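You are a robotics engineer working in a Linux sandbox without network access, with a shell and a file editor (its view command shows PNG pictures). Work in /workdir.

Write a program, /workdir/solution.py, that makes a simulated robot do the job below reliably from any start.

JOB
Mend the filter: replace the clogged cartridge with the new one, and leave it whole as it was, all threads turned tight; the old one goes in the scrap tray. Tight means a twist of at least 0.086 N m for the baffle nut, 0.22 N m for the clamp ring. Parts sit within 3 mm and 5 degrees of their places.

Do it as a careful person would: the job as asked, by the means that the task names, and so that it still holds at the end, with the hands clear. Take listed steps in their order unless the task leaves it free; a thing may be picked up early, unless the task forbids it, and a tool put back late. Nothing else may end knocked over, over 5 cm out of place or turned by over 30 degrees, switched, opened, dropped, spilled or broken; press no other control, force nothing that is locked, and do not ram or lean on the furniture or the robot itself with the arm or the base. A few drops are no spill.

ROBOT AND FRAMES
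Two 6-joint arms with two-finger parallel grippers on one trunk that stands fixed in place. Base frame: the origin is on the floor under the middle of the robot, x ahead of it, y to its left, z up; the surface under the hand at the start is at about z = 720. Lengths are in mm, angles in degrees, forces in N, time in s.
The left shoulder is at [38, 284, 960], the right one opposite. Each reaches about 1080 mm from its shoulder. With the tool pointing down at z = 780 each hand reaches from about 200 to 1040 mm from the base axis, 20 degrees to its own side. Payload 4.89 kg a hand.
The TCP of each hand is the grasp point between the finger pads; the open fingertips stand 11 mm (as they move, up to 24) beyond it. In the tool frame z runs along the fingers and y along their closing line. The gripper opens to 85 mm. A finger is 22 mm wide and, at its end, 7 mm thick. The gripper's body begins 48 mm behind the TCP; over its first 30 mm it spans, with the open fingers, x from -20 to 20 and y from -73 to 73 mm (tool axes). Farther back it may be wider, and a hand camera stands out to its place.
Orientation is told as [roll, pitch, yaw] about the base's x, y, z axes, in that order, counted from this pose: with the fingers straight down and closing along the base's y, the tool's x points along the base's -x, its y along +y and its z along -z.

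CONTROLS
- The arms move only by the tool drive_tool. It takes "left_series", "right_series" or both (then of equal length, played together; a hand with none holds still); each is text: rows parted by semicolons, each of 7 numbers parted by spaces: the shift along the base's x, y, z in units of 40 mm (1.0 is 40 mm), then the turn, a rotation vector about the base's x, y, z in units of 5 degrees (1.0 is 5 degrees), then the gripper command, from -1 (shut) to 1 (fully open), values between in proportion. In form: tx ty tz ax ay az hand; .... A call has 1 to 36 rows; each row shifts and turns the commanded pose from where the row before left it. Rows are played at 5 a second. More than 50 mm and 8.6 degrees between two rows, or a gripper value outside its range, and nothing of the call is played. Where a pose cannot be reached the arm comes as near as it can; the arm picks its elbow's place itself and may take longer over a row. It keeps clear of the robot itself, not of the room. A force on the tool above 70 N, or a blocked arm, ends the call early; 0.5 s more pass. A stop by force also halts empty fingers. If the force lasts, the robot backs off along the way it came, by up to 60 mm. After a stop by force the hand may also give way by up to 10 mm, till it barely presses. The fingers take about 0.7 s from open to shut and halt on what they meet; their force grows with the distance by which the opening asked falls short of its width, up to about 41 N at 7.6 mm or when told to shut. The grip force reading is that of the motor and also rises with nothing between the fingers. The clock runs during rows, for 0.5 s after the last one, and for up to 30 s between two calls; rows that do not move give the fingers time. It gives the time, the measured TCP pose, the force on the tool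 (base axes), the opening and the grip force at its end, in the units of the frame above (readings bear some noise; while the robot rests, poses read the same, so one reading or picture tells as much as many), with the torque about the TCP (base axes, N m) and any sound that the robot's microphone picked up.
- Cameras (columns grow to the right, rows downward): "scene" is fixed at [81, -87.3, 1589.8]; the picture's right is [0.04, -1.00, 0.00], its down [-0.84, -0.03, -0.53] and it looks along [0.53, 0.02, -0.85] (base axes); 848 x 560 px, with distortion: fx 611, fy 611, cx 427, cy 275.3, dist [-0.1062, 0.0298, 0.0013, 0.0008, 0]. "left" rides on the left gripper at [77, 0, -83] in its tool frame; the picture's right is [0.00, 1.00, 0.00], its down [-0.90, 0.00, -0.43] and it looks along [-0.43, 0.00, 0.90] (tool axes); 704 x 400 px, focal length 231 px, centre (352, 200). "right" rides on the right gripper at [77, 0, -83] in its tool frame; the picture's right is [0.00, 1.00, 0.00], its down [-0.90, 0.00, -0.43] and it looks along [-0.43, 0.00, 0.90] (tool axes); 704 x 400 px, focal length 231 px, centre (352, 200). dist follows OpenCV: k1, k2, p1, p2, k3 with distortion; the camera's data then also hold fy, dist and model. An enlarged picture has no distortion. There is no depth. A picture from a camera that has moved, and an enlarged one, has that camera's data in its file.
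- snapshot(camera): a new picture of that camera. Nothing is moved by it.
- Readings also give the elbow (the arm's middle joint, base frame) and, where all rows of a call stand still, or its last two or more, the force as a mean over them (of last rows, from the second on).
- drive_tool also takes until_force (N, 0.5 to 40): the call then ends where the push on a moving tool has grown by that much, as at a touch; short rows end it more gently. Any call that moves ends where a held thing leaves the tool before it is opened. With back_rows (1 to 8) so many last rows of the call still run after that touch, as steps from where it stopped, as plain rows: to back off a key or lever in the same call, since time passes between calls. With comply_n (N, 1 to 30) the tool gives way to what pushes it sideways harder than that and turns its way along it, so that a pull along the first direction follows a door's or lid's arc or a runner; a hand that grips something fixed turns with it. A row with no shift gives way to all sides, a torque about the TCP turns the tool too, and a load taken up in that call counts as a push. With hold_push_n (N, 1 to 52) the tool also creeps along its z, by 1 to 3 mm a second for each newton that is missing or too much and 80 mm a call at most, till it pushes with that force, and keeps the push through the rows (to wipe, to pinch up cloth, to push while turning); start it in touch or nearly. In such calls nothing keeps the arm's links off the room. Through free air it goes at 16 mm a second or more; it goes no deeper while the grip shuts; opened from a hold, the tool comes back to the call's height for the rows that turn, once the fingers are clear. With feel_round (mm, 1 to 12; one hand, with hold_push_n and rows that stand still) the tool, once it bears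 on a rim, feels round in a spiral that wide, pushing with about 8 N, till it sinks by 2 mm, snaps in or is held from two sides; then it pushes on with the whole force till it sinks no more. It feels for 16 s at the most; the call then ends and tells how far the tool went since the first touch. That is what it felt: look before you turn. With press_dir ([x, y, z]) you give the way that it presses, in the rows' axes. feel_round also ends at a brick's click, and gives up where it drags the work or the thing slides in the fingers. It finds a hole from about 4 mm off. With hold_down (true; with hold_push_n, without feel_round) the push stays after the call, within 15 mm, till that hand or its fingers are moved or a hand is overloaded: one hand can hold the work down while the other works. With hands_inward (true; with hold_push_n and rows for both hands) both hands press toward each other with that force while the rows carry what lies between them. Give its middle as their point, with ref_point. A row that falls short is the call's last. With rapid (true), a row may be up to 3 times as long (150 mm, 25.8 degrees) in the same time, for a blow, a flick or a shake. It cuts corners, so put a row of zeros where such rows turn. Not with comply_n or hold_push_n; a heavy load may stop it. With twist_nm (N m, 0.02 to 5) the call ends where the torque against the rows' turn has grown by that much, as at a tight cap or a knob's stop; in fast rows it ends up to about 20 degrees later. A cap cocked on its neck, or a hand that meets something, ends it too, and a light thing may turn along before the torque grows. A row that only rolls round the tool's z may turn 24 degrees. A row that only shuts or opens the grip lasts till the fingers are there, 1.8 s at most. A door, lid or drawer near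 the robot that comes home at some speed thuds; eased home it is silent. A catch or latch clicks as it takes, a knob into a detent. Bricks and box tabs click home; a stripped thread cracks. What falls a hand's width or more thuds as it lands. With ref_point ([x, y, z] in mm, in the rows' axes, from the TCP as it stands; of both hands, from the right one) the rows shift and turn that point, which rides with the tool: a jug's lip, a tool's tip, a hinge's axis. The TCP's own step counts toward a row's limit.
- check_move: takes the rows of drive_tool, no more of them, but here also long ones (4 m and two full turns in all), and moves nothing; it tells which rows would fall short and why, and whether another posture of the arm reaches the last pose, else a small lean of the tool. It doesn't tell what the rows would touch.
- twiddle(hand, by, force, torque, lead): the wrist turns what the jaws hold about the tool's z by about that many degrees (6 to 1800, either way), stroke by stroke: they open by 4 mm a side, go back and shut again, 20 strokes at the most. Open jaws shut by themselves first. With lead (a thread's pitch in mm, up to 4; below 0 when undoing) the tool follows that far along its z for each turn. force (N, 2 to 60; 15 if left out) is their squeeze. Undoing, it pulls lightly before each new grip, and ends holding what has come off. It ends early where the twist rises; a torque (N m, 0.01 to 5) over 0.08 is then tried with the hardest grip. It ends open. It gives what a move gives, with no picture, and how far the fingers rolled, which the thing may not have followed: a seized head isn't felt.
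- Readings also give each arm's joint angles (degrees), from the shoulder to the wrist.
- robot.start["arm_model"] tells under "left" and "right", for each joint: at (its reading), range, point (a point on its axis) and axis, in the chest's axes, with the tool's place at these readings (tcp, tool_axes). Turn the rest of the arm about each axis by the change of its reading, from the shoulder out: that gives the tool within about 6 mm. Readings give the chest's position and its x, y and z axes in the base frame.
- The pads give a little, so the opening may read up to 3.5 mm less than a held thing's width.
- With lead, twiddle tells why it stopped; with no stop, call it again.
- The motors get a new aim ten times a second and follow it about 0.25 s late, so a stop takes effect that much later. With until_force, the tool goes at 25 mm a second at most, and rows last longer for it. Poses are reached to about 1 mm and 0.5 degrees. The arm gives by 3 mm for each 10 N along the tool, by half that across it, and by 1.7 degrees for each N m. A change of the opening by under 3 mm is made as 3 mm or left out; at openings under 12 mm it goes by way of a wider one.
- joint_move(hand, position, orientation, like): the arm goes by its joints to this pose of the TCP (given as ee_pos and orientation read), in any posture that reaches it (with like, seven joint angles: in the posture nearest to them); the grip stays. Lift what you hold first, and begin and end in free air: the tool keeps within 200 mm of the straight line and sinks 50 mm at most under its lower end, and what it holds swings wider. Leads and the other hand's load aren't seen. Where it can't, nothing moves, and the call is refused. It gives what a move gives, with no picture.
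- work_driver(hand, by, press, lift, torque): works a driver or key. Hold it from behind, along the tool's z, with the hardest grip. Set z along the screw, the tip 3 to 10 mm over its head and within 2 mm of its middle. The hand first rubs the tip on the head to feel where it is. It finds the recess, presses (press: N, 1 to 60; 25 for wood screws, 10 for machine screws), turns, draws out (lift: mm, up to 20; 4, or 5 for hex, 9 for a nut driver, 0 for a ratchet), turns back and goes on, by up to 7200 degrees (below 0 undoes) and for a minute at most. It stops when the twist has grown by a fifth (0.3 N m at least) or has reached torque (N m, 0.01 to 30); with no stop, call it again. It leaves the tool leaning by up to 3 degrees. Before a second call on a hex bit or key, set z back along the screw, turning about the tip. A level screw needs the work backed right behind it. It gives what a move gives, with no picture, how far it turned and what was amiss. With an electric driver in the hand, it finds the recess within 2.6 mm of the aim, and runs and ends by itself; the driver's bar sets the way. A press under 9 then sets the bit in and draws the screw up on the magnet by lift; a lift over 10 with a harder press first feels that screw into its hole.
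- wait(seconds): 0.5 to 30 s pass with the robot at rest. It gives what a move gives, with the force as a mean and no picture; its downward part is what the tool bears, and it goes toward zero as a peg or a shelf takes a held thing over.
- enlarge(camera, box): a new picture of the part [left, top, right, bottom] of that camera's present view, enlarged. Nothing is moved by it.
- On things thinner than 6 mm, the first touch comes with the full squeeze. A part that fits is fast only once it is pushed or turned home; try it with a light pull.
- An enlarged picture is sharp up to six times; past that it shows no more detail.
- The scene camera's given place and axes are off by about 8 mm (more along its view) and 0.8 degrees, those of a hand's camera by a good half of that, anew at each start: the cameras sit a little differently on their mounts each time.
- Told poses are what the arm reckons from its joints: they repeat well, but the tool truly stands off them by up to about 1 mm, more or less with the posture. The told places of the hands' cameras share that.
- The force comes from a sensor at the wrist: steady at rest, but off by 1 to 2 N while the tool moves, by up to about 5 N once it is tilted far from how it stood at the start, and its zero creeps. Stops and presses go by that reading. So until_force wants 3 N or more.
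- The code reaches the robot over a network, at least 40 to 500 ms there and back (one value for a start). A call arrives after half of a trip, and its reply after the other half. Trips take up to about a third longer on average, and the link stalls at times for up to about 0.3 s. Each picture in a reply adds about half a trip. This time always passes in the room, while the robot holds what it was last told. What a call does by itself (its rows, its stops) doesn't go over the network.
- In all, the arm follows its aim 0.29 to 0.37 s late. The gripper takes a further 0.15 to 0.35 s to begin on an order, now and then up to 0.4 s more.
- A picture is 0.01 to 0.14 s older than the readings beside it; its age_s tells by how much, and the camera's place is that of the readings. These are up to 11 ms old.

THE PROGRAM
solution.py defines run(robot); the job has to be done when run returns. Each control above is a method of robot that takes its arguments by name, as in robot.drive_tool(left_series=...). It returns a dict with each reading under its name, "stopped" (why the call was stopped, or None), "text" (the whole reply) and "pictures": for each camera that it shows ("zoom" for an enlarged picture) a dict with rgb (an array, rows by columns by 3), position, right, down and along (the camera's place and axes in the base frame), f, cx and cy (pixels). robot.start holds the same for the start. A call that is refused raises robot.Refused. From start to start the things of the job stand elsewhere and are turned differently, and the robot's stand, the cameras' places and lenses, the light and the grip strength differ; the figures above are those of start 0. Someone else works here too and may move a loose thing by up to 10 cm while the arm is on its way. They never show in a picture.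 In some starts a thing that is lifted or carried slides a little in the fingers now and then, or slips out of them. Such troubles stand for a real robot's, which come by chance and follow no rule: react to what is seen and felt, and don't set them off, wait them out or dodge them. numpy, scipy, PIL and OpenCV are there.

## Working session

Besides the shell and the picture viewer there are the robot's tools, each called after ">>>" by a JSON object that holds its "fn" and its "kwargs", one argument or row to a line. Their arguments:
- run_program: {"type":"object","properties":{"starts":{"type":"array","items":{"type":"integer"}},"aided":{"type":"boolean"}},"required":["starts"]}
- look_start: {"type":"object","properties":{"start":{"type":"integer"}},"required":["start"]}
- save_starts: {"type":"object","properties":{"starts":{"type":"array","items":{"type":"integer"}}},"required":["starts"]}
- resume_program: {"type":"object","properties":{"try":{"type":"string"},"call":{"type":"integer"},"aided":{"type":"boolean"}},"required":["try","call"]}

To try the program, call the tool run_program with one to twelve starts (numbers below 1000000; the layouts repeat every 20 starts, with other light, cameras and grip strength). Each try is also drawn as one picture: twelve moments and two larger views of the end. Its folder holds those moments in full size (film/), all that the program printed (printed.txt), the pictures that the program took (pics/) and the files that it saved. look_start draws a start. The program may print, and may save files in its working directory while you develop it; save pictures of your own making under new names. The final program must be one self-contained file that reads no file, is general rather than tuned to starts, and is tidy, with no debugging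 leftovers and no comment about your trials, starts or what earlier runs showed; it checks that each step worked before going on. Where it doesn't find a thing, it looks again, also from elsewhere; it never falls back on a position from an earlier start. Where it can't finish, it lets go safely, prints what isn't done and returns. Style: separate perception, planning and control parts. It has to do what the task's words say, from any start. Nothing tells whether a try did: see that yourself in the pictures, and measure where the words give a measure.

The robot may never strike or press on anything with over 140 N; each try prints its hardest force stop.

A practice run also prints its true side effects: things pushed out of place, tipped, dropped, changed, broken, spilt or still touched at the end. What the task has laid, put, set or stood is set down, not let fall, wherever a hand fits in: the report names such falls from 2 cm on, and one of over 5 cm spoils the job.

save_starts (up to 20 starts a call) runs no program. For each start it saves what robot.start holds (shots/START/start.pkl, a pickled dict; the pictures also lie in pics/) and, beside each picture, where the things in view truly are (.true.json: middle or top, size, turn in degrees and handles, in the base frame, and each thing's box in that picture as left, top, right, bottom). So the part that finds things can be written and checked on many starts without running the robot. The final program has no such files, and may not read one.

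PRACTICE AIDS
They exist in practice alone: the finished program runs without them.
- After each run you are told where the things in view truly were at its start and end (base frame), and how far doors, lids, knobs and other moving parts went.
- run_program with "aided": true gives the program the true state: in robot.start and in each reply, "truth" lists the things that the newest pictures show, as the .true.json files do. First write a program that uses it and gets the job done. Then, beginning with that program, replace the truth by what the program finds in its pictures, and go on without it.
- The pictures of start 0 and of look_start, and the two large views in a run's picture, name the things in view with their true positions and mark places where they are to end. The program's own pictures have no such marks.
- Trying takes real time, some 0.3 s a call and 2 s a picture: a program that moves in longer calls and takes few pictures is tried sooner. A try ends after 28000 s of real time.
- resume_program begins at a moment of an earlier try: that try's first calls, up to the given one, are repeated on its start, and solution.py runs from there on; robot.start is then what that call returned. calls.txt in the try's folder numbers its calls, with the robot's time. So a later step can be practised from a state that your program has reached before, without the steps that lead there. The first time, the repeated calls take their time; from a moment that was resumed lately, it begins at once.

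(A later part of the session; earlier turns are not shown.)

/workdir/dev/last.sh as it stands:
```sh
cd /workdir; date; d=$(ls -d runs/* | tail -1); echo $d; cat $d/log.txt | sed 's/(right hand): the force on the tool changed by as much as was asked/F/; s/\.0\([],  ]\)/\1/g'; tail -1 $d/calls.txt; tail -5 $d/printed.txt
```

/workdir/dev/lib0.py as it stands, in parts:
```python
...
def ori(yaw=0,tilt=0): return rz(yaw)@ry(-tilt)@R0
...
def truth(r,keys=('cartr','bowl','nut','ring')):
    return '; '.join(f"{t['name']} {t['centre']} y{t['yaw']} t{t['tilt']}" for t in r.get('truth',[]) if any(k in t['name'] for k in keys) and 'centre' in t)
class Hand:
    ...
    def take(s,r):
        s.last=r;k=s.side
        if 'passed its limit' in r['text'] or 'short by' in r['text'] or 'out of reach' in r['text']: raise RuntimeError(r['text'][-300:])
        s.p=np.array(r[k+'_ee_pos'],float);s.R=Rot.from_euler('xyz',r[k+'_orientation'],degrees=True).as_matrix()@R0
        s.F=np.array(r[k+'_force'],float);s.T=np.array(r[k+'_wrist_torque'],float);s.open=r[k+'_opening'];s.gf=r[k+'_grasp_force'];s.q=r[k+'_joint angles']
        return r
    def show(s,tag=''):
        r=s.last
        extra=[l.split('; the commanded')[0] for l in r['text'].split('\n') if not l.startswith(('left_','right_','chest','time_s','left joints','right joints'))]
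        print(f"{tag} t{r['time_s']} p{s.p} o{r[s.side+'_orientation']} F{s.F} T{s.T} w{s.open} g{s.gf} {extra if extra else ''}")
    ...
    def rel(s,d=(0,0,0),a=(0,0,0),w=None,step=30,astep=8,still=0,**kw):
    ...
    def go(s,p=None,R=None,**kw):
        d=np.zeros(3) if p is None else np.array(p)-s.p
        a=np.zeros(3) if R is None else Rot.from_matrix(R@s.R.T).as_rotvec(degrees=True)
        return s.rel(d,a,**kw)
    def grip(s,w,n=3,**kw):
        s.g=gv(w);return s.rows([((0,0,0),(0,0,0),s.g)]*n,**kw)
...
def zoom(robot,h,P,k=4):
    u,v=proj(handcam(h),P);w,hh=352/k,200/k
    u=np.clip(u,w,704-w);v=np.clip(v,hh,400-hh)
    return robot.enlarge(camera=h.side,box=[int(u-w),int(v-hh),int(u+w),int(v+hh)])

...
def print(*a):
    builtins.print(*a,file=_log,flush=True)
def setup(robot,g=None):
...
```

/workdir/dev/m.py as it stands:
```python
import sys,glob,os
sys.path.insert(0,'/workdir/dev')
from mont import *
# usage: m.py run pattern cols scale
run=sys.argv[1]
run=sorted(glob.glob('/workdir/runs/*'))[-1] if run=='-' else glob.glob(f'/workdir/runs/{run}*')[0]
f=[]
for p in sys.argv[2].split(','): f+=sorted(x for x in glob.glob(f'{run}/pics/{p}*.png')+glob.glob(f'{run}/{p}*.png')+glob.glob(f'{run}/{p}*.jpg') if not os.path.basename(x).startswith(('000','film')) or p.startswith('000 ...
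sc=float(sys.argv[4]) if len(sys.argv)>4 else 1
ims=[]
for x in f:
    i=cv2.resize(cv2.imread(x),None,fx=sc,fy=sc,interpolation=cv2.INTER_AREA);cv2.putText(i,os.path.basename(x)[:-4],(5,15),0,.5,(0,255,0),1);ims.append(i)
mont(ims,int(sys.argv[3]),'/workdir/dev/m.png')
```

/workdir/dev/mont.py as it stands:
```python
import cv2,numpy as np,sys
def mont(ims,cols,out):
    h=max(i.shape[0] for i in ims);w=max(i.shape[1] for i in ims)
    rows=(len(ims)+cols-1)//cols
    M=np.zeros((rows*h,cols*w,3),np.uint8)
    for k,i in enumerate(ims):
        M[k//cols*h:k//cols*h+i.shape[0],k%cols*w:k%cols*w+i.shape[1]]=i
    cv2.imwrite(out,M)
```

```bash
cd /workdir; cat > dev/e.py <<'E'
def run(robot):
    setup(robot,-1)
    H.rel([0,0,5],step=3);T('filter bowl')
    for d in ([0,2.5,0],[0,-5,0],[0,2.5,0],[2.5,0,0],[-5,0,0],[2.5,0,0]):
        H.rel(d,step=1.5);print(H.F,truth(H.last,['filter bowl']))
    zoom(robot,H,H.p+[0,0,15],4)
    H.rel([0,0,10],step=3);zoom(robot,H,H.p+[0,0,15],4)
    def carry(name,z,lift,xy,dz):
        if name!='guard': H.go(c+[0,0,z],ori(0));H.grip(0,1)
        H.go(c+[0,0,z+lift],step=10,until_force=15)
        H.go([*xy,H.p[2]]);H.go([*xy,z-dz+15]);H.rel([0,0,-20],step=2,until_force=3)
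        H.grip(70,1)
        H.go([*xy,880]);H.go(c+[0,0,880])
    carry('guard',822,97,(500,60),47)
    carry('filter bowl',820,66,(500,-60),44)
    H.go(c+[0,0,832],ori(0),w=34);H.rel(still=4);H.show('free');H.grip(0,1);H.show('grip')
    def step(d,n,**kw):
        o=[]
        for k in range(n):
            r=H.rel(a=[0,0,d],**kw);o.append(f"{r['right_orientation'][2]}/{yawof('nut'):.0f}:{H.T[2]}"+('*' if r['stopped'] else '')+(r['text'].split('\n')[-1] if 'sound' in r['text'] else ''))
        print(' '.join(o))
    step(4,8);step(-4,20);step(4,14)
    H.take(robot.twiddle(hand='right',by=180,lead=1,force=30,torque=.15));H.show('tw');T('nut')
    H.take(robot.twiddle(hand='right',by=180,lead=1,force=30,torque=.15));H.show('tw');T('nut')
    H.take(robot.twiddle(hand='right',by=180,lead=1,force=30,torque=.3));H.show('tw');T('nut')
    H.grip(0,1);step(60,1);step(-60,4,astep=2,twist_nm=.12)
E
cat dev/lib0.py dev/e.py > solution.py
```

```text
(no output)
```

>>> {"fn": "resume_program", "kwargs": {
  "try": "011_start10",
  "call": 58,
  "aided": true
}}

```text
start 10: the program crashed; ended at 181 s after 30 calls; force stops 0; side effects: af baffle is still touched; picture: runs/014_start10/film.png
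truly, at the start (base frame, mm): new cartridge middle [639.0, -129.0, 736.0], turned -155.0 degrees; filter bowl middle [625.0, 0.0, 804.0], turned -90.0 degrees; bowl guard middle [625.0, 0.0, 802.0], turned -90.0 degrees; baffle nut middle [625.0, 0.0, 812.0], turned -90.0 degrees; clamp ring middle [625.0, 0.0, 766.0], turned -90.0 degrees; clogged cartridge middle [625.0, 0.0, 787.0], turned -90.0 degrees; scrap tray top [655.0, 145.0, 724.0], turned -90.0 degrees; dimmer knob middle [605.0, 252.0, 728.0], turned -90.0 degrees; panel switch middle [513.0, 315.0, 733.0], turned -95.0 degrees; dimmer module middle [695.0, 248.0, 740.0], turned -84.0 degrees; opal cover middle [582.0, 375.0, 727.0], turned -87.0 degrees; scrap tray middle [655.0, 145.0, 732.0], turned -90.0 degrees; opal cover middle [640.0, 375.0, 727.0], turned -92.0 degrees; driver box middle [515.0, 410.0, 735.0], turned -86.0 degrees; light bar middle [698.0, 375.0, 731.0], turned -92.0 degrees; light bar middle [750.0, 375.0, 731.0], turned -88.0 degrees
truly, at the end (base frame, mm): new cartridge middle [639.0, -129.0, 736.0], turned -155.0 degrees; filter bowl middle [500.0, -60.0, 760.0], turned -90.0 degrees; bowl guard middle [501.0, 60.0, 755.0], turned -90.0 degrees; baffle nut middle [625.0, 0.0, 812.0], turned -86.0 degrees; clamp ring middle [501.0, 60.0, 728.0], turned 29.0 degrees; clogged cartridge middle [625.0, 0.0, 787.0], turned -90.0 degrees; scrap tray top [655.0, 145.0, 724.0], turned -90.0 degrees; scrap tray middle [655.0, 145.0, 732.0], turned -90.0 degrees; air filter leaflet middle [876.0, 41.0, 853.0], turned -89.0 degrees; dimmer knob middle [605.0, 252.0, 728.0], turned -90.0 degrees; dimmer module middle [695.0, 248.0, 740.0], turned -84.0 degrees; panel switch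 middle [513.0, 315.0, 733.0], turned -95.0 degrees; opal cover middle [640.0, 375.0, 727.0], turned -92.0 degrees; opal cover middle [582.0, 375.0, 727.0], turned -87.0 degrees; light bar middle [698.0, 375.0, 731.0], turned -92.0 degrees; light bar middle [750.0, 375.0, 731.0], turned -88.0 degrees
Traceback (most recent call last):
  File "solution.py", line 90, in run
    step(4,8);step(-4,20);step(4,14)
    ~~~~^^^^^
  File "solution.py", line 88, in step
    r=H.rel(a=[0,0,d],**kw);o.append(f"{r['right_orientation'][2]}/{yawof('nut'):.0f}:{H.T[2]}"+('*' if r['stopped'] else '')+(r['text'].split('\n')[-1] if 'sound' in r['text'] else ''))
                                                                    ~~~~~^^^^^^^
  File "solution.py", line 68, in <lambda>
    yawof=lambda n:[t['yaw'] for t in H.last['truth'] if n in t['name']][0]
                   ~~~~~~~~~~~~~~~~~~~~~~~~~~~~~~~~~~~~~~~~~~~~~~~~~~~~~^^^
IndexError: list index out of range
```

```bash
cd /workdir; bash dev/last.sh;  python3 dev/m.py - '[0-9]' 3 .8
```

```text
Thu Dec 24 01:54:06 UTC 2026
runs/014_start10
     filter bowl [625, 0, 810] y-90 t0
[ 0.3 -1.3 -1.5] filter bowl [625, 1, 809] y-90 t0
[-0.2  4.1 -1.8] filter bowl [625, -1, 810] y-90 t1
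[ 0.1 -0.1 -1.3] filter bowl [625, 0, 809] y-90 t0
[-3.1  0.6 -1.6] filter bowl [627, 0, 809] y-90 t1
[ 2.9  0.9 -1.8] filter bowl [624, 0, 809] y-90 t0
[-0.3 -0.1 -1.5] filter bowl [625, 0, 809] y-90 t0
free t178.4 p[624.7  -0.2 831.8] o[0, 0.1, 0.1] F[ 0.  -0.4  0.2] T[0.07 0.   0.02] w34.1 g0 
grip t180 p[624.7   0.4 832. ] o[0, 0.1, -0.4] F[0.3 3.1 0. ] T[-0.03  0.01  0.02] w22 g22.2 
88 181.0 s drive_tool
                                                                    ~~~~~^^^^^^^
  File "solution.py", line 68, in <lambda>
    yawof=lambda n:[t['yaw'] for t in H.last['truth'] if n in t['name']][0]
                   ~~~~~~~~~~~~~~~~~~~~~~~~~~~~~~~~~~~~~~~~~~~~~~~~~~~~~^^^
IndexError: list index out of range
```

View /workdir/dev/m.png

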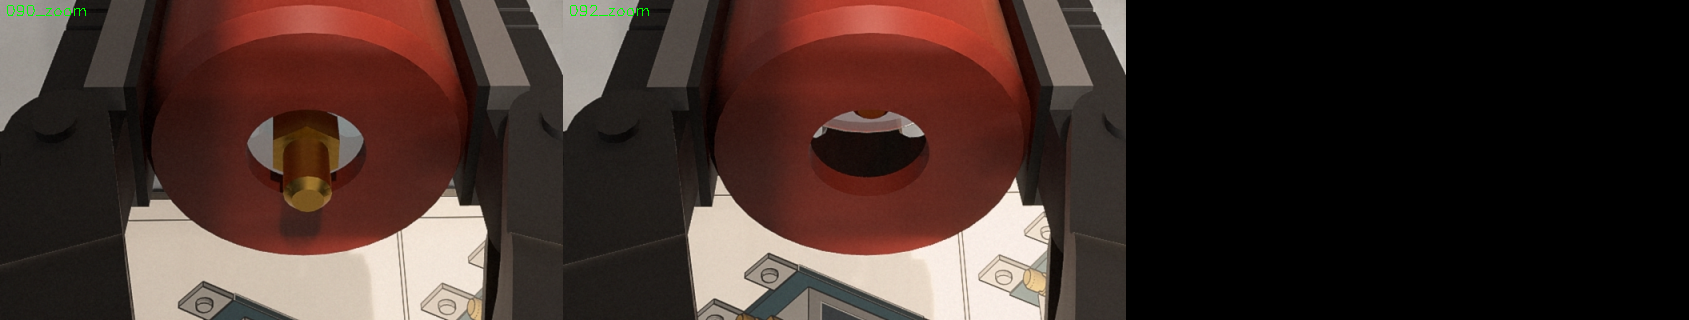

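```bash
cd /workdir; sed -i "s/    H.go(c+\[0,0,832\],ori(0),w=34);/    robot.snapshot(camera='right');H.go(c+[0,0,832],ori(0),w=34);/" dev/e.py; cat dev/lib0.py dev/e.py > solution.py
```

```text
(no output)
```

>>> {"fn": "resume_program", "kwargs": {
  "try": "011_start10",
  "call": 58,
  "aided": true
}}

```text
start 10: the program ran to its end; ended at 282 s after 81 calls; force stops 0; side effects: af baffle is still touched; picture: runs/015_start10/film.png
truly, at the start (base frame, mm): new cartridge middle [639.0, -129.0, 736.0], turned -155.0 degrees; filter bowl middle [625.0, 0.0, 804.0], turned -90.0 degrees; bowl guard middle [625.0, 0.0, 802.0], turned -90.0 degrees; baffle nut middle [625.0, 0.0, 812.0], turned -90.0 degrees; clamp ring middle [625.0, 0.0, 766.0], turned -90.0 degrees; clogged cartridge middle [625.0, 0.0, 787.0], turned -90.0 degrees; scrap tray top [655.0, 145.0, 724.0], turned -90.0 degrees; dimmer knob middle [605.0, 252.0, 728.0], turned -90.0 degrees; panel switch middle [513.0, 315.0, 733.0], turned -95.0 degrees; dimmer module middle [695.0, 248.0, 740.0], turned -84.0 degrees; opal cover middle [582.0, 375.0, 727.0], turned -87.0 degrees; scrap tray middle [655.0, 145.0, 732.0], turned -90.0 degrees; opal cover middle [640.0, 375.0, 727.0], turned -92.0 degrees; driver box middle [515.0, 410.0, 735.0], turned -86.0 degrees; light bar middle [698.0, 375.0, 731.0], turned -92.0 degrees; light bar middle [750.0, 375.0, 731.0], turned -88.0 degrees
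truly, at the end (base frame, mm): new cartridge middle [639.0, -129.0, 736.0], turned -155.0 degrees; filter bowl middle [501.0, -60.0, 760.0], turned -91.0 degrees; bowl guard middle [501.0, 61.0, 755.0], turned -90.0 degrees; baffle nut middle [625.0, 0.0, 812.0], turned -99.0 degrees; clamp ring middle [501.0, 61.0, 728.0], turned 29.0 degrees; clogged cartridge middle [625.0, 0.0, 787.0], turned -90.0 degrees; scrap tray top [655.0, 145.0, 724.0], turned -90.0 degrees; scrap tray middle [655.0, 145.0, 732.0], turned -90.0 degrees; air filter leaflet middle [876.0, 41.0, 853.0], turned -89.0 degrees; dimmer knob middle [605.0, 252.0, 728.0], turned -90.0 degrees; dimmer module middle [695.0, 248.0, 740.0], turned -84.0 degrees; panel switch middle [513.0, 315.0, 733.0], turned -95.0 degrees; opal cover middle [640.0, 375.0, 727.0], turned -92.0 degrees; opal cover middle [582.0, 375.0, 727.0], turned -87.0 degrees; light bar middle [698.0, 375.0, 731.0], turned -92.0 degrees; light bar middle [750.0, 375.0, 731.0], turned -88.0 degrees
```

```bash
cd /workdir; bash dev/last.sh
```

```text
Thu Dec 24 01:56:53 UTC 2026
runs/015_start10
     filter bowl [625, 0, 810] y-90 t0
[ 0.3 -1.3 -1.5] filter bowl [625, 1, 809] y-90 t0
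[-0.2  4.1 -1.8] filter bowl [625, -1, 810] y-90 t1
[ 0.1 -0.1 -1.3] filter bowl [625, 0, 809] y-90 t0
[-3.1  0.6 -1.6] filter bowl [627, 0, 809] y-90 t1
[ 2.9  0.9 -1.8] filter bowl [624, 0, 809] y-90 t0
[-0.3 -0.1 -1.5] filter bowl [625, 0, 809] y-90 t0
free t179.3 p[624.9  -0.3 832. ] o[0, 0, 0.1] F[-0.1 -0.4 -0.1] T[ 0.05 -0.03  0.  ] w34.1 g0.1 
grip t180.7 p[624.7   0.5 832.4] o[0.1, 0, 0.1] F[0.  2.4 0.3] T[ 0.1  -0.06  0.  ] w22 g21.7 
3.6/-86:-0.03 7.6/-83:-0.02 11.7/-78:-0.01 16.0/-74:0 19.8/-70:0.01 23.5/-67:-0.01 27.7/-62:-0.01 31.7/-58:-0.01
28.1/-62:0.04 23.9/-66:0.03 19.7/-70:0.03 16.0/-74:0.03 11.9/-78:0.03 8.0/-82:0.03 4.2/-86:0.04 0.0/-90:0.07 -3.9/-94:0.11 -8.1/-98:0.13 -11.8/-101:0.15 -15.8/-101:0.14 -19.9/-102:0.1 -24.0/-102:0.11 -27.8/-104:0.19 -31.6/-106:0.2 -35.5/-109:0.24 -39.7/-112:0.28 -43.7/-113:0.24 -47.8/-113:0.23
-44.5/-113:-0.08 -40.5/-113:-0.12 -36.7/-113:-0.2 -32.7/-111:-0.24 -28.7/-107:-0.18 -24.4/-102:-0.16 -20.5/-99:-0.12 -16.3/-94:-0.09 -12.3/-90:-0.06 -8.0/-86:-0.05 -4.1/-82:-0.01 -0.3/-78:-0.02 3.9/-74:-0.01 7.7/-70:0.01
tw t237.6 p[624.9   0.5 832.2] o[0.1, -0.3, 34.3] F[ 0.2 -0.9 -0.3] T[0.12 0.02 0.01] w32.8 g0.1 ['fingers rolled: 28.0', 'strokes: 2', 'stopped: the twist at the wrist rose to the torque asked for']
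     baffle nut [625, 0, 812] y-101 t0
tw t250.3 p[624.9   0.5 832.2] o[0.1, -0.3, 32] F[-0.3 -0.1 -0.3] T[ 0.02 -0.05  0.  ] w32.8 g0 ['fingers rolled: 1.0', 'strokes: 2', 'stopped: the twist at the wrist rose to the torque asked for']
     baffle nut [625, 0, 812] y-103 t0
tw t270.2 p[624.6   0.3 832.5] o[0, -0.1, 32.1] F[-0.1 -0.4 -0.5] T[ 0.06 -0.03 -0.01] w33.1 g0 ['fingers rolled: 180.0', 'strokes: 3']
     baffle nut [625, 0, 812] y-113 t0
92.2/-75:-0.01
72.3/-95:-0.08* 69.7/-97:-0.1* 68.3/-98:-0.13* 67.6/-99:-0.12*
139 281.8 s drive_tool
```

```bash
cd /workdir; cat > dev/e.py <<'E'
def run(robot):
    H=Hand(robot,'right');L=Hand(robot,'left')
    L.go([450,560,1150]);H.go([560,-50,1050])
    def N():
        t=[t for t in H.last['truth'] if t['name']=='new cartridge']
        return t[0] if t else None
    def allpos(r): return {(t['name'],i):np.array(t['centre']) for i,t in enumerate(r['truth']) if 'centre' in t}
    robot.snapshot(camera='right');H.rel()
    def st(tag):
        n=N();ex=[l for l in H.last['text'].split('\n') if not l.startswith(('left','right_','right joints','chest','time_s','stopped in row'))]
        if 'stopped in row' in H.last['text'] and 'as much as' not in H.last['text']: ex.append(H.last['stopped'])
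        print(tag,H.last['time_s'],'w',H.open,'g',H.gf,n and (n['centre'],np.round(n['centre']-H.p),n['tilt']),ex or '')
    for k in range(3):
        st('start');p=np.array(N()['centre'])
        if N()['tilt']>5: break
        H.go([*p[:2],900],w=50);st('above');p=np.array(N()['centre']);H.go([*p[:2],900]);H.go([*p[:2],800]);st('near');p=np.array(N()['centre'])
        H.go([*p[:2],754],step=10);H.grip(0,1);st('grip')
        for z in (770,850,900): H.go([*p[:2],z],step=15);st('lift')
        H.rel([-40,0,0]);st('carry');H.rel([40,0,0]);st('carry')
        if H.open<10: H.rel(still=5);st('lost');robot.snapshot(camera='right');continue
        H.go([*p[:2],790]);H.rel([0,0,-40],step=3,until_force=3);st('down');H.grip(50,1);H.go([*p[:2],900])
E
cat dev/lib0.py dev/e.py > solution.py
```

```text
(no output)
```

>>> {"fn": "run_program", "kwargs": {
  "starts": [0,1,2,3,4,5,6,7,8,9,11,12],
  "aided": true
}}

```text
start 0: the program ran to its end; ended at 77 s after 46 calls; force stops 0; side effects: none; picture: runs/016_start0/film.png
truly, at the start (base frame, mm): new cartridge middle [434.0, -23.0, 736.0], turned -64.0 degrees; filter bowl middle [583.0, -89.0, 804.0], turned -135.0 degrees; bowl guard middle [583.0, -89.0, 802.0], turned -135.0 degrees; clamp ring middle [583.0, -89.0, 766.0], turned -135.0 degrees; clogged cartridge middle [583.0, -89.0, 787.0], turned -135.0 degrees; scrap tray top [707.0, -7.0, 724.0], turned -135.0 degrees; air filter leaflet middle [868.0, -243.0, 853.0], turned -122.0 degrees; panel switch middle [727.0, 213.0, 733.0], turned -140.0 degrees; dimmer knob middle [747.0, 104.0, 728.0], turned -135.0 degrees; driver box middle [796.0, 279.0, 735.0], turned -131.0 degrees; opal cover middle [818.0, 207.0, 727.0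], turned -132.0 degrees; scrap tray middle [707.0, -7.0, 732.0], turned -135.0 degrees; opal cover middle [859.0, 166.0, 727.0], turned -137.0 degrees; dimmer module middle [808.0, 37.0, 740.0], turned -129.0 degrees; light bar middle [900.0, 125.0, 731.0], turned -137.0 degrees
truly, at the end (base frame, mm): new cartridge middle [435.0, -24.0, 736.0], turned -64.0 degrees; filter bowl middle [583.0, -89.0, 804.0], turned -135.0 degrees; bowl guard middle [583.0, -89.0, 802.0], turned -135.0 degrees; clamp ring middle [583.0, -89.0, 766.0], turned -135.0 degrees; clogged cartridge middle [583.0, -89.0, 787.0], turned -135.0 degrees; scrap tray top [707.0, -7.0, 724.0], turned -135.0 degrees; scrap tray middle [707.0, -7.0, 732.0], turned -135.0 degrees; dimmer knob middle [747.0, 104.0, 728.0], turned -135.0 degrees; panel switch middle [727.0, 213.0, 733.0], turned -140.0 degrees; dimmer module middle [808.0, 37.0, 740.0], turned -129.0 degrees

start 1: the program ran to its end; ended at 76 s after 46 calls; force stops 0; side effects: none; picture: runs/016_start1/film.png
truly, at the start (base frame, mm): new cartridge middle [468.0, 34.0, 736.0], turned 109.0 degrees; filter bowl middle [583.0, -89.0, 804.0], turned -135.0 degrees; bowl guard middle [583.0, -89.0, 802.0], turned -135.0 degrees; clamp ring middle [583.0, -89.0, 766.0], turned -135.0 degrees; clogged cartridge middle [583.0, -89.0, 787.0], turned -135.0 degrees; scrap tray top [707.0, -7.0, 724.0], turned -135.0 degrees; scrap tray middle [707.0, -7.0, 732.0], turned -135.0 degrees; panel switch middle [727.0, 213.0, 733.0], turned -140.0 degrees
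truly, at the end (base frame, mm): new cartridge middle [471.0, 34.0, 736.0], turned 107.0 degrees; filter bowl middle [583.0, -89.0, 804.0], turned -135.0 degrees; bowl guard middle [583.0, -89.0, 802.0], turned -135.0 degrees; baffle nut middle [583.0, -89.0, 812.0], turned -135.0 degrees; clamp ring middle [583.0, -89.0, 766.0], turned -135.0 degrees; clogged cartridge middle [583.0, -89.0, 787.0], turned -135.0 degrees; scrap tray top [707.0, -7.0, 724.0], turned -135.0 degrees; scrap tray middle [707.0, -7.0, 732.0], turned -135.0 degrees; dimmer knob middle [747.0, 104.0, 728.0], turned -135.0 degrees; panel switch middle [727.0, 213.0, 733.0], turned -140.0 degrees; dimmer module middle [808.0, 37.0, 740.0], turned -129.0 degrees; opal cover middle [818.0, 207.0, 727.0], turned -132.0 degrees; driver box middle [796.0, 279.0, 735.0], turned -131.0 degrees; opal cover middle [859.0, 166.0, 727.0], turned -137.0 degrees

start 2: the program ran to its end; ended at 37 s after 18 calls; force stops 0; side effects: none; picture: runs/016_start2/film.png
truly, at the start (base frame, mm): new cartridge middle [818.0, -86.0, 736.0], turned 50.0 degrees; filter bowl middle [725.0, 0.0, 804.0], turned -90.0 degrees; bowl guard middle [725.0, 0.0, 802.0], turned -90.0 degrees; clamp ring middle [725.0, 0.0, 766.0], turned -90.0 degrees; clogged cartridge middle [725.0, 0.0, 787.0], turned -90.0 degrees; scrap tray top [755.0, 145.0, 724.0], turned -90.0 degrees; panel switch middle [613.0, 315.0, 733.0], turned -95.0 degrees; driver box middle [615.0, 410.0, 735.0], turned -86.0 degrees; opal cover middle [682.0, 375.0, 727.0], turned -87.0 degrees; dimmer knob middle [705.0, 252.0, 728.0], turned -90.0 degrees; opal cover middle [740.0, 375.0, 727.0], turned -92.0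 degrees; dimmer module middle [795.0, 248.0, 740.0], turned -84.0 degrees
truly, at the end (base frame, mm): new cartridge middle [872.0, -119.0, 732.0], turned 7.0 degrees; filter bowl middle [725.0, 0.0, 804.0], turned -90.0 degrees; bowl guard middle [725.0, 0.0, 802.0], turned -90.0 degrees; clamp ring middle [725.0, 0.0, 766.0], turned -90.0 degrees; clogged cartridge middle [725.0, 0.0, 787.0], turned -90.0 degrees; scrap tray top [755.0, 145.0, 724.0], turned -90.0 degrees; scrap tray middle [755.0, 145.0, 732.0], turned -90.0 degrees; air filter leaflet middle [1025.0, 166.0, 853.0], turned -103.0 degrees; dimmer module middle [795.0, 248.0, 740.0], turned -84.0 degrees; dimmer knob middle [705.0, 252.0, 728.0], turned -90.0 degrees

start 3: the program ran to its end; ended at 70 s after 44 calls; force stops 0; side effects: none; picture: runs/016_start3/film.png
truly, at the start (base frame, mm): new cartridge middle [689.0, -159.0, 736.0], turned -70.0 degrees; filter bowl middle [583.0, -18.0, 804.0], turned -135.0 degrees; bowl guard middle [583.0, -18.0, 802.0], turned -135.0 degrees; baffle nut middle [583.0, -18.0, 812.0], turned -135.0 degrees; clamp ring middle [583.0, -18.0, 766.0], turned -135.0 degrees; clogged cartridge middle [583.0, -18.0, 787.0], turned -135.0 degrees; scrap tray top [707.0, 63.0, 724.0], turned -135.0 degrees; air filter leaflet middle [870.0, -184.0, 853.0], turned -131.0 degrees; panel switch middle [727.0, 284.0, 733.0], turned -140.0 degrees; dimmer knob middle [747.0, 174.0, 728.0], turned -135.0 degrees; driver box middle [796.0, 350.0, 735.0], turned -131.0 degrees; opal cover middle [818.0, 278.0, 727.0], turned -132.0 degrees; scrap tray middle [707.0, 63.0, 732.0], turned -135.0 degrees
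truly, at the end (base frame, mm): new cartridge middle [627.0, -230.0, 736.0], turned -70.0 degrees; filter bowl middle [583.0, -18.0, 804.0], turned -135.0 degrees; bowl guard middle [583.0, -18.0, 802.0], turned -135.0 degrees; baffle nut middle [583.0, -18.0, 812.0], turned -135.0 degrees; clamp ring middle [583.0, -18.0, 766.0], turned -135.0 degrees; clogged cartridge middle [583.0, -18.0, 787.0], turned -135.0 degrees; scrap tray top [707.0, 63.0, 724.0], turned -135.0 degrees; air filter leaflet middle [870.0, -184.0, 853.0], turned -131.0 degrees; scrap tray middle [707.0, 63.0, 732.0], turned -135.0 degrees; dimmer module middle [808.0, 108.0, 740.0], turned -129.0 degrees; dimmer knob middle [747.0, 174.0, 728.0], turned -135.0 degrees

start 4: the program ran to its end; ended at 71 s after 44 calls; force stops 0; side effects: none; picture: runs/016_start4/film.png
truly, at the start (base frame, mm): new cartridge middle [624.0, -96.0, 736.0], turned 156.0 degrees; filter bowl middle [583.0, -18.0, 804.0], turned -135.0 degrees; bowl guard middle [583.0, -18.0, 802.0], turned -135.0 degrees; baffle nut middle [583.0, -18.0, 812.0], turned -135.0 degrees; clamp ring middle [583.0, -18.0, 766.0], turned -135.0 degrees; clogged cartridge middle [583.0, -18.0, 787.0], turned -135.0 degrees; scrap tray top [707.0, 64.0, 724.0], turned -135.0 degrees; panel switch middle [727.0, 284.0, 733.0], turned -140.0 degrees; driver box middle [795.0, 350.0, 735.0], turned -131.0 degrees; opal cover middle [818.0, 278.0, 727.0], turned -132.0 degrees; dimmer knob middle [747.0, 175.0, 728.0], turned -135.0 degrees; air filter leaflet middle [818.0, -175.0, 853.0], turned -123.0 degrees; opal cover middle [859.0, 237.0, 727.0], turned -137.0 degrees; dimmer module middle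 [808.0, 108.0, 740.0], turned -129.0 degrees; scrap tray middle [707.0, 64.0, 732.0], turned -135.0 degrees; light bar middle [900.0, 196.0, 731.0], turned -137.0 degrees
truly, at the end (base frame, mm): new cartridge middle [639.0, -130.0, 732.0], turned -151.0 degrees; filter bowl middle [583.0, -18.0, 804.0], turned -135.0 degrees; bowl guard middle [583.0, -18.0, 802.0], turned -135.0 degrees; baffle nut middle [583.0, -18.0, 812.0], turned -135.0 degrees; clamp ring middle [583.0, -18.0, 766.0], turned -135.0 degrees; clogged cartridge middle [583.0, -18.0, 787.0], turned -135.0 degrees; scrap tray top [707.0, 64.0, 724.0], turned -135.0 degrees; air filter leaflet middle [818.0, -175.0, 853.0], turned -123.0 degrees; scrap tray middle [707.0, 64.0, 732.0], turned -135.0 degrees; dimmer module middle [808.0, 108.0, 740.0], turned -129.0 degrees; dimmer knob middle [747.0, 175.0, 728.0], turned -135.0 degrees; panel switch middle [727.0, 284.0, 733.0], turned -140.0 degrees; light bar middle [900.0, 196.0, 731.0], turned -137.0 degrees; light bar middle [937.0, 159.0, 731.0], turned -133.0 degrees; opal cover middle [859.0, 237.0, 727.0], turned -137.0 degrees

start 5: the program ran to its end; ended at 86 s after 46 calls; force stops 0; side effects: none; picture: runs/016_start5/film.png
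truly, at the start (base frame, mm): new cartridge middle [643.0, -69.0, 736.0], turned -68.0 degrees; filter bowl middle [583.0, -18.0, 804.0], turned -135.0 degrees; bowl guard middle [583.0, -18.0, 802.0], turned -135.0 degrees; clamp ring middle [583.0, -18.0, 766.0], turned -135.0 degrees; clogged cartridge middle [583.0, -18.0, 787.0], turned -135.0 degrees; scrap tray top [707.0, 63.0, 724.0], turned -135.0 degrees; panel switch middle [727.0, 284.0, 733.0], turned -140.0 degrees; dimmer knob middle [747.0, 174.0, 728.0], turned -135.0 degrees; driver box middle [796.0, 350.0, 735.0], turned -131.0 degrees; opal cover middle [818.0, 278.0, 727.0], turned -132.0 degrees; scrap tray middle [707.0, 63.0, 732.0], turned -135.0 degrees; dimmer module middle [808.0, 108.0, 740.0], turned -129.0 degrees; opal cover middle [859.0, 237.0, 727.0], turned -137.0 degrees
truly, at the end (base frame, mm): new cartridge middle [642.0, -70.0, 736.0], turned -70.0 degrees; filter bowl middle [583.0, -18.0, 804.0], turned -135.0 degrees; bowl guard middle [583.0, -18.0, 802.0], turned -135.0 degrees; baffle nut middle [583.0, -18.0, 812.0], turned -135.0 degrees; clamp ring middle [583.0, -18.0, 766.0], turned -135.0 degrees; clogged cartridge middle [583.0, -18.0, 787.0], turned -135.0 degrees; scrap tray top [707.0, 63.0, 724.0], turned -135.0 degrees; scrap tray middle [707.0, 63.0, 732.0], turned -135.0 degrees; dimmer module middle [808.0, 108.0, 740.0], turned -129.0 degrees; air filter leaflet middle [933.0, -137.0, 853.0], turned -136.0 degrees; dimmer knob middle [747.0, 174.0, 728.0], turned -135.0 degrees; panel switch middle [727.0, 284.0, 733.0], turned -140.0 degrees; light bar middle [900.0, 196.0, 731.0], turned -137.0 degrees; light bar middle [937.0, 159.0, 731.0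], turned -133.0 degrees; opal cover middle [859.0, 237.0, 727.0], turned -137.0 degrees; opal cover middle [818.0, 278.0, 727.0], turned -132.0 degrees

start 6: the program ran to its end; ended at 83 s after 46 calls; force stops 0; side effects: none; picture: runs/016_start6/film.png
truly, at the start (base frame, mm): new cartridge middle [682.0, -101.0, 736.0], turned -112.0 degrees; filter bowl middle [625.0, 0.0, 804.0], turned -90.0 degrees; bowl guard middle [625.0, 0.0, 802.0], turned -90.0 degrees; baffle nut middle [625.0, 0.0, 812.0], turned -90.0 degrees; clamp ring middle [625.0, 0.0, 766.0], turned -90.0 degrees; clogged cartridge middle [625.0, 0.0, 787.0], turned -90.0 degrees; scrap tray top [655.0, 145.0, 724.0], turned -90.0 degrees; dimmer knob middle [605.0, 252.0, 728.0], turned -90.0 degrees; panel switch middle [513.0, 315.0, 733.0], turned -95.0 degrees; scrap tray middle [655.0, 145.0, 732.0], turned -90.0 degrees; dimmer module middle [695.0, 248.0, 740.0], turned -84.0 degrees; opal cover middle [582.0, 375.0, 727.0], turned -87.0 degrees; driver box middle [515.0, 410.0, 735.0], turned -86.0 degrees; opal cover middle [640.0, 375.0, 727.0], turned -92.0 degrees; light bar middle [698.0, 375.0, 731.0], turned -92.0 degrees; air filter leaflet middle [851.0, 69.0, 853.0], turned -91.0 degrees
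truly, at the end (base frame, mm): new cartridge middle [684.0, -100.0, 736.0], turned -111.0 degrees; filter bowl middle [625.0, 0.0, 804.0], turned -90.0 degrees; bowl guard middle [625.0, 0.0, 802.0], turned -90.0 degrees; baffle nut middle [625.0, 0.0, 812.0], turned -90.0 degrees; clamp ring middle [625.0, 0.0, 766.0], turned -90.0 degrees; clogged cartridge middle [625.0, 0.0, 787.0], turned -90.0 degrees; scrap tray top [655.0, 145.0, 724.0], turned -90.0 degrees; air filter leaflet middle [851.0, 69.0, 853.0], turned -91.0 degrees; scrap tray middle [655.0, 145.0, 732.0], turned -90.0 degrees; dimmer module middle [695.0, 248.0, 740.0], turned -84.0 degrees; dimmer knob middle [605.0, 252.0, 728.0], turned -90.0 degrees; driver box middle [515.0, 410.0, 735.0], turned -86.0 degrees

start 7: the program ran to its end; ended at 60 s after 30 calls; force stops 0; side effects: none; picture: runs/016_start7/film.png
truly, at the start (base frame, mm): new cartridge middle [576.0, 10.0, 736.0], turned 21.0 degrees; filter bowl middle [583.0, -88.0, 804.0], turned -135.0 degrees; bowl guard middle [583.0, -88.0, 802.0], turned -135.0 degrees; clamp ring middle [583.0, -88.0, 766.0], turned -135.0 degrees; clogged cartridge middle [583.0, -88.0, 787.0], turned -135.0 degrees; scrap tray top [707.0, -7.0, 724.0], turned -135.0 degrees; panel switch middle [727.0, 214.0, 733.0], turned -140.0 degrees; air filter leaflet middle [873.0, -207.0, 853.0], turned -131.0 degrees
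truly, at the end (base frame, mm): new cartridge middle [568.0, 49.0, 732.0], turned 11.0 degrees; filter bowl middle [583.0, -88.0, 804.0], turned -135.0 degrees; bowl guard middle [583.0, -88.0, 802.0], turned -135.0 degrees; clamp ring middle [583.0, -88.0, 766.0], turned -135.0 degrees; clogged cartridge middle [583.0, -88.0, 787.0], turned -135.0 degrees; scrap tray top [707.0, -7.0, 724.0], turned -135.0 degrees; scrap tray middle [707.0, -7.0, 732.0], turned -135.0 degrees; dimmer knob middle [747.0, 104.0, 728.0], turned -135.0 degrees; dimmer module middle [808.0, 37.0, 740.0], turned -129.0 degrees; panel switch middle [727.0, 214.0, 733.0], turned -140.0 degrees; opal cover middle [818.0, 207.0, 727.0], turned -132.0 degrees; opal cover middle [859.0, 166.0, 727.0], turned -137.0 degrees; air filter leaflet middle [873.0, -207.0, 853.0], turned -131.0 degrees; light bar middle [900.0, 125.0, 731.0], turned -137.0 degrees; driver box middle [795.0, 279.0, 735.0], turned -131.0 degrees; light bar middle [937.0, 88.0, 731.0], turned -133.0 degrees

start 8: the program ran to its end; ended at 85 s after 46 calls; force stops 0; side effects: none; picture: runs/016_start8/film.png
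truly, at the start (base frame, mm): new cartridge middle [596.0, -112.0, 736.0], turned 165.0 degrees; filter bowl middle [583.0, -18.0, 804.0], turned -135.0 degrees; bowl guard middle [583.0, -18.0, 802.0], turned -135.0 degrees; clamp ring middle [583.0, -18.0, 766.0], turned -135.0 degrees; clogged cartridge middle [583.0, -18.0, 787.0], turned -135.0 degrees; scrap tray top [707.0, 63.0, 724.0], turned -135.0 degrees; scrap tray middle [707.0, 63.0, 732.0], turned -135.0 degrees; panel switch middle [727.0, 284.0, 733.0], turned -140.0 degrees; dimmer knob middle [747.0, 174.0, 728.0], turned -135.0 degrees; dimmer module middle [808.0, 108.0, 740.0], turned -129.0 degrees; opal cover middle [818.0, 278.0, 727.0], turned -132.0 degrees; driver box middle [796.0, 350.0, 735.0], turned -131.0 degrees; air filter leaflet middle [928.0, -136.0, 853.0], turned -140.0 degrees; opal cover middle [859.0, 237.0, 727.0], turned -137.0 degrees
truly, at the end (base frame, mm): new cartridge middle [596.0, -112.0, 736.0], turned 165.0 degrees; filter bowl middle [583.0, -18.0, 804.0], turned -135.0 degrees; bowl guard middle [583.0, -18.0, 802.0], turned -135.0 degrees; clamp ring middle [583.0, -18.0, 766.0], turned -135.0 degrees; clogged cartridge middle [583.0, -18.0, 787.0], turned -135.0 degrees; scrap tray top [707.0, 63.0, 724.0], turned -135.0 degrees; scrap tray middle [707.0, 63.0, 732.0], turned -135.0 degrees; air filter leaflet middle [928.0, -136.0, 853.0], turned -140.0 degrees; dimmer module middle [808.0, 108.0, 740.0], turned -129.0 degrees; dimmer knob middle [747.0, 174.0, 728.0], turned -135.0 degrees; panel switch middle [727.0, 284.0, 733.0], turned -140.0 degrees

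start 9: the program ran to its end; ended at 82 s after 46 calls; force stops 0; side effects: none; picture: runs/016_start9/film.png
truly, at the start (base frame, mm): new cartridge middle [681.0, -26.0, 736.0], turned 16.0 degrees; filter bowl middle [583.0, -18.0, 804.0], turned -135.0 degrees; bowl guard middle [583.0, -18.0, 802.0], turned -135.0 degrees; baffle nut middle [583.0, -18.0, 812.0], turned -135.0 degrees; clamp ring middle [583.0, -18.0, 766.0], turned -135.0 degrees; clogged cartridge middle [583.0, -18.0, 787.0], turned -135.0 degrees; scrap tray top [707.0, 64.0, 724.0], turned -135.0 degrees; air filter leaflet middle [788.0, -118.0, 853.0], turned -137.0 degrees; panel switch middle [727.0, 284.0, 733.0], turned -140.0 degrees; scrap tray middle [707.0, 64.0, 732.0], turned -135.0 degrees; dimmer knob middle [747.0, 175.0, 728.0], turned -135.0 degrees
truly, at the end (base frame, mm): new cartridge middle [681.0, -28.0, 736.0], turned 15.0 degrees; filter bowl middle [583.0, -18.0, 804.0], turned -135.0 degrees; bowl guard middle [583.0, -18.0, 802.0], turned -135.0 degrees; baffle nut middle [583.0, -18.0, 812.0], turned -135.0 degrees; clamp ring middle [583.0, -18.0, 766.0], turned -135.0 degrees; clogged cartridge middle [583.0, -18.0, 787.0], turned -135.0 degrees; scrap tray top [707.0, 64.0, 724.0], turned -135.0 degrees; air filter leaflet middle [788.0, -118.0, 853.0], turned -137.0 degrees; scrap tray middle [707.0, 64.0, 732.0], turned -135.0 degrees; dimmer module middle [808.0, 108.0, 740.0], turned -129.0 degrees; dimmer knob middle [747.0, 175.0, 728.0], turned -135.0 degrees; light bar middle [900.0, 196.0, 731.0], turned -137.0 degrees; panel switch middle [727.0, 284.0, 733.0], turned -140.0 degrees; light bar middle [937.0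, 159.0, 731.0], turned -133.0 degrees; opal cover middle [859.0, 237.0, 727.0], turned -137.0 degrees; opal cover middle [818.0, 278.0, 727.0], turned -132.0 degrees

start 11: the program ran to its end; ended at 79 s after 46 calls; force stops 0; side effects: none; picture: runs/016_start11/film.png
truly, at the start (base frame, mm): new cartridge middle [603.0, 25.0, 736.0], turned -42.0 degrees; filter bowl middle [583.0, -89.0, 804.0], turned -135.0 degrees; bowl guard middle [583.0, -89.0, 802.0], turned -135.0 degrees; clamp ring middle [583.0, -89.0, 766.0], turned -135.0 degrees; clogged cartridge middle [583.0, -89.0, 787.0], turned -135.0 degrees; scrap tray top [707.0, -7.0, 724.0], turned -135.0 degrees; air filter leaflet middle [786.0, -229.0, 853.0], turned -133.0 degrees; panel switch middle [727.0, 213.0, 733.0], turned -140.0 degrees; dimmer knob middle [747.0, 104.0, 728.0], turned -135.0 degrees
truly, at the end (base frame, mm): new cartridge middle [604.0, 25.0, 736.0], turned -43.0 degrees; filter bowl middle [583.0, -89.0, 804.0], turned -135.0 degrees; bowl guard middle [583.0, -89.0, 802.0], turned -135.0 degrees; clamp ring middle [583.0, -89.0, 766.0], turned -135.0 degrees; clogged cartridge middle [583.0, -89.0, 787.0], turned -135.0 degrees; scrap tray top [707.0, -7.0, 724.0], turned -135.0 degrees; scrap tray middle [707.0, -7.0, 732.0], turned -135.0 degrees; dimmer knob middle [747.0, 104.0, 728.0], turned -135.0 degrees; dimmer module middle [808.0, 37.0, 740.0], turned -129.0 degrees; panel switch middle [727.0, 213.0, 733.0], turned -140.0 degrees; air filter leaflet middle [786.0, -229.0, 853.0], turned -133.0 degrees; opal cover middle [818.0, 207.0, 727.0], turned -132.0 degrees; opal cover middle [859.0, 166.0, 727.0], turned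 -137.0 degrees; light bar middle [900.0, 125.0, 731.0], turned -137.0 degrees; driver box middle [796.0, 279.0, 735.0], turned -131.0 degrees; light bar middle [937.0, 88.0, 731.0], turned -133.0 degrees

start 12: the program ran to its end; ended at 88 s after 44 calls; force stops 0; side effects: none; picture: runs/016_start12/film.png
truly, at the start (base frame, mm): new cartridge middle [709.0, 14.0, 736.0], turned 164.0 degrees; filter bowl middle [625.0, 0.0, 804.0], turned -90.0 degrees; bowl guard middle [625.0, 0.0, 802.0], turned -90.0 degrees; baffle nut middle [625.0, 0.0, 812.0], turned -90.0 degrees; clamp ring middle [625.0, 0.0, 766.0], turned -90.0 degrees; clogged cartridge middle [625.0, 0.0, 787.0], turned -90.0 degrees; scrap tray top [655.0, 145.0, 724.0], turned -90.0 degrees; panel switch middle [513.0, 315.0, 733.0], turned -95.0 degrees; dimmer knob middle [605.0, 252.0, 728.0], turned -90.0 degrees; opal cover middle [582.0, 375.0, 727.0], turned -87.0 degrees; opal cover middle [640.0, 375.0, 727.0], turned -92.0 degrees; driver box middle [515.0, 410.0, 735.0], turned -86.0 degrees; dimmer module middle [695.0, 248.0, 740.0], turned -84.0 degrees; light bar middle [698.0, 375.0, 731.0], turned -92.0 degrees; scrap tray middle [655.0, 145.0, 732.0], turned -90.0 degrees; light bar middle [750.0, 375.0, 731.0], turned -88.0 degrees
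truly, at the end (base frame, mm): new cartridge middle [737.0, 84.0, 736.0], turned 168.0 degrees; filter bowl middle [625.0, 0.0, 804.0], turned -90.0 degrees; bowl guard middle [625.0, 0.0, 802.0], turned -90.0 degrees; baffle nut middle [625.0, 0.0, 812.0], turned -90.0 degrees; clamp ring middle [625.0, 0.0, 766.0], turned -90.0 degrees; clogged cartridge middle [625.0, 0.0, 787.0], turned -90.0 degrees; scrap tray top [655.0, 145.0, 724.0], turned -90.0 degrees; scrap tray middle [655.0, 145.0, 732.0], turned -90.0 degrees; dimmer module middle [695.0, 248.0, 740.0], turned -84.0 degrees; air filter leaflet middle [952.0, 133.0, 853.0], turned -93.0 degrees; dimmer knob middle [605.0, 252.0, 728.0], turned -90.0 degrees; light bar middle [750.0, 375.0, 731.0], turned -88.0 degrees; light bar middle [698.0, 375.0, 731.0], turned -92.0 degrees; opal cover middle [640.0, 375.0, 727.0], turned -92.0 degrees; panel switch middle [513.0, 315.0, 733.0], turned -95.0 degrees; opal cover middle [582.0, 375.0, 727.0], turned -87.0 degrees
```

```bash
cd /workdir; cat > dev/ev.py <<'E'
import glob,re,sys
for d in sorted(glob.glob(f'runs/{sys.argv[1]}*')):
    L=open(d+'/log.txt').read().split('\n');print(d,[l.split()[5] for l in L if l.startswith('grip')][:1])
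    prev=None;pc=None
    for l in L:
        m=re.search(r'\(\[(.*?)\], array\(\[(.*?)\]\), (\d+)',l)
        if not m: continue
        c=[float(x) for x in m[1].split(',')];rel=[float(x) for x in m[2].split(',')];t=int(m[3]);tag=l.split()[0]
        odd=l.rstrip().endswith("']")
        if tag in('lift','carry','down'): odd|=max(abs(a-b) for a,b in zip(rel+[t],prev))>1.5
        if tag in('above','near','grip'): odd|=max(abs(a-b) for a,b in zip(c,pc))>2.5
        if odd or tag=='lost': print('   ',l.replace('array','').replace('.0,',',').replace('.,',','))
        prev=rel+[t];pc=c
E
python3 dev/ev.py 016
```

```text
runs/016_start0 ['41.4']
runs/016_start1 ['28.9']
runs/016_start11 ['21.6']
runs/016_start12 ['24.1']
    lift 47.3 w 23.2 g 24.3 ([710, 14, 830.0], ([ -0,  -0, -20.]), 0) 
    near 66.1 w 50.4 g 0.1 ([727, 70, 736.0], ([ 18,  56, -64.]), 0) 
    grip 75.7 w 42.0 g 10.8 ([735, 66, 736.0], ([  8,  -4, -20.]), 0) 
    lift 77.5 w 12.0 g 16.9 ([737, 78, 736.0], ([  9,   9, -37.]), 0) ['stopped in row 1 (right hand): the held thing left the tool; the commanded pose is now the measured one']
    lift 79.8 w 0.0 g 16.8 ([737, 84, 736.0], ([  11,   14, -109.]), 0) 
    lift 81.7 w 0.0 g 17.2 ([737, 84, 736.0], ([  10,   14, -164.]), 0) 
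    carry 83.2 w 0.0 g 17.4 ([737, 84, 736.0], ([  50,   14, -164.]), 0) 
    carry 84.7 w 0.0 g 17.1 ([737, 84, 736.0], ([  10,   14, -164.]), 0) 
    lost 87.0 w 0.0 g 17.5 ([737, 84, 736.0], ([  10,   14, -164.]), 0) 
runs/016_start2 ['25.9']
    near 12.2 w 50.4 g 0.1 ([847, -133, 736.0], ([ 29, -47, -64.]), 0) 
    grip 21.1 w 29.3 g 25.9 ([870, -120, 732.0], ([ 23,  13, -22.]), 90) 
    lift 22.2 w 29.3 g 25.9 ([870, -120, 732.0], ([ 23,  13, -38.]), 90) 
    lift 24.2 w 29.3 g 26.1 ([870, -120, 732.0], ([  23,   13, -117.]), 90) 
    lift 25.8 w 29.3 g 25.5 ([870, -120, 732.0], ([  23,   12, -168.]), 90) 
    carry 26.9 w 29.3 g 25.7 ([870, -120, 732.0], ([  63,   13, -168.]), 90) 
    carry 28.1 w 29.3 g 25.5 ([870, -120, 732.0], ([  23,   14, -168.]), 90) 
    down 33.3 w 29.3 g 25.8 ([871, -120, 732.0], ([ 23,  12, -18.]), 90) 
runs/016_start3 ['33.4']
    near 56.7 w 50.5 g 0.1 ([653, -201, 736.0], ([-36, -42, -64.]), 0) 
    grip 60.8 w 0.0 g 24.5 ([627, -230, 736.0], ([-27, -29, -18.]), 0) 
    lift 61.9 w 0.0 g 24.4 ([627, -230, 736.0], ([-26, -29, -34.]), 0) 
    lift 63.9 w 0.0 g 25.0 ([627, -230, 736.0], ([ -25,  -29, -114.]), 0) 
    lift 65.4 w 0.0 g 24.6 ([627, -230, 736.0], ([ -26,  -29, -164.]), 0) 
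    carry 66.6 w 0.0 g 24.8 ([627, -230, 736.0], ([  14,  -29, -164.]), 0) 
    carry 67.7 w 0.0 g 24.2 ([627, -230, 736.0], ([ -26,  -29, -164.]), 0) 
    lost 69.7 w 0.0 g 24.6 ([627, -230, 736.0], ([ -26,  -29, -164.]), 0) 
runs/016_start4 ['22.0']
    lift 64.2 w 0.0 g 17.5 ([639, -130, 732.0], ([  15,  -34, -115.]), 90) ['stopped in row 6 (right hand): the held thing left the tool; the commanded pose is now the measured one']
    lift 65.8 w 0.0 g 17.5 ([639, -130, 732.0], ([  16,  -34, -168.]), 90) 
    carry 67.0 w 0.0 g 16.7 ([639, -130, 732.0], ([  55,  -34, -168.]), 90) 
    carry 68.3 w 0.0 g 17.5 ([639, -130, 732.0], ([  16,  -33, -168.]), 90) 
    lost 70.3 w 0.0 g 17.5 ([639, -130, 732.0], ([  16,  -33, -168.]), 90) 
runs/016_start5 ['42.7']
runs/016_start6 ['37.1']
runs/016_start7 ['30.8']
    lift 51.3 w 0.0 g 24.7 ([568, 49, 732.0], ([  -8,   38, -118.]), 90) ['stopped in row 6 (right hand): the held thing left the tool; the commanded pose is now the measured one']
    lift 53.4 w 0.0 g 25.1 ([568, 49, 732.0], ([  -8,   38, -168.]), 90) 
    carry 55.0 w 0.0 g 24.7 ([568, 49, 732.0], ([  32,   38, -168.]), 90) 
    carry 56.5 w 0.0 g 24.6 ([568, 49, 732.0], ([  -8,   38, -168.]), 90) 
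    lost 58.9 w 0.0 g 25.1 ([568, 49, 732.0], ([  -8,   38, -168.]), 90) 
runs/016_start8 ['20.8']
runs/016_start9 ['21.0']
```

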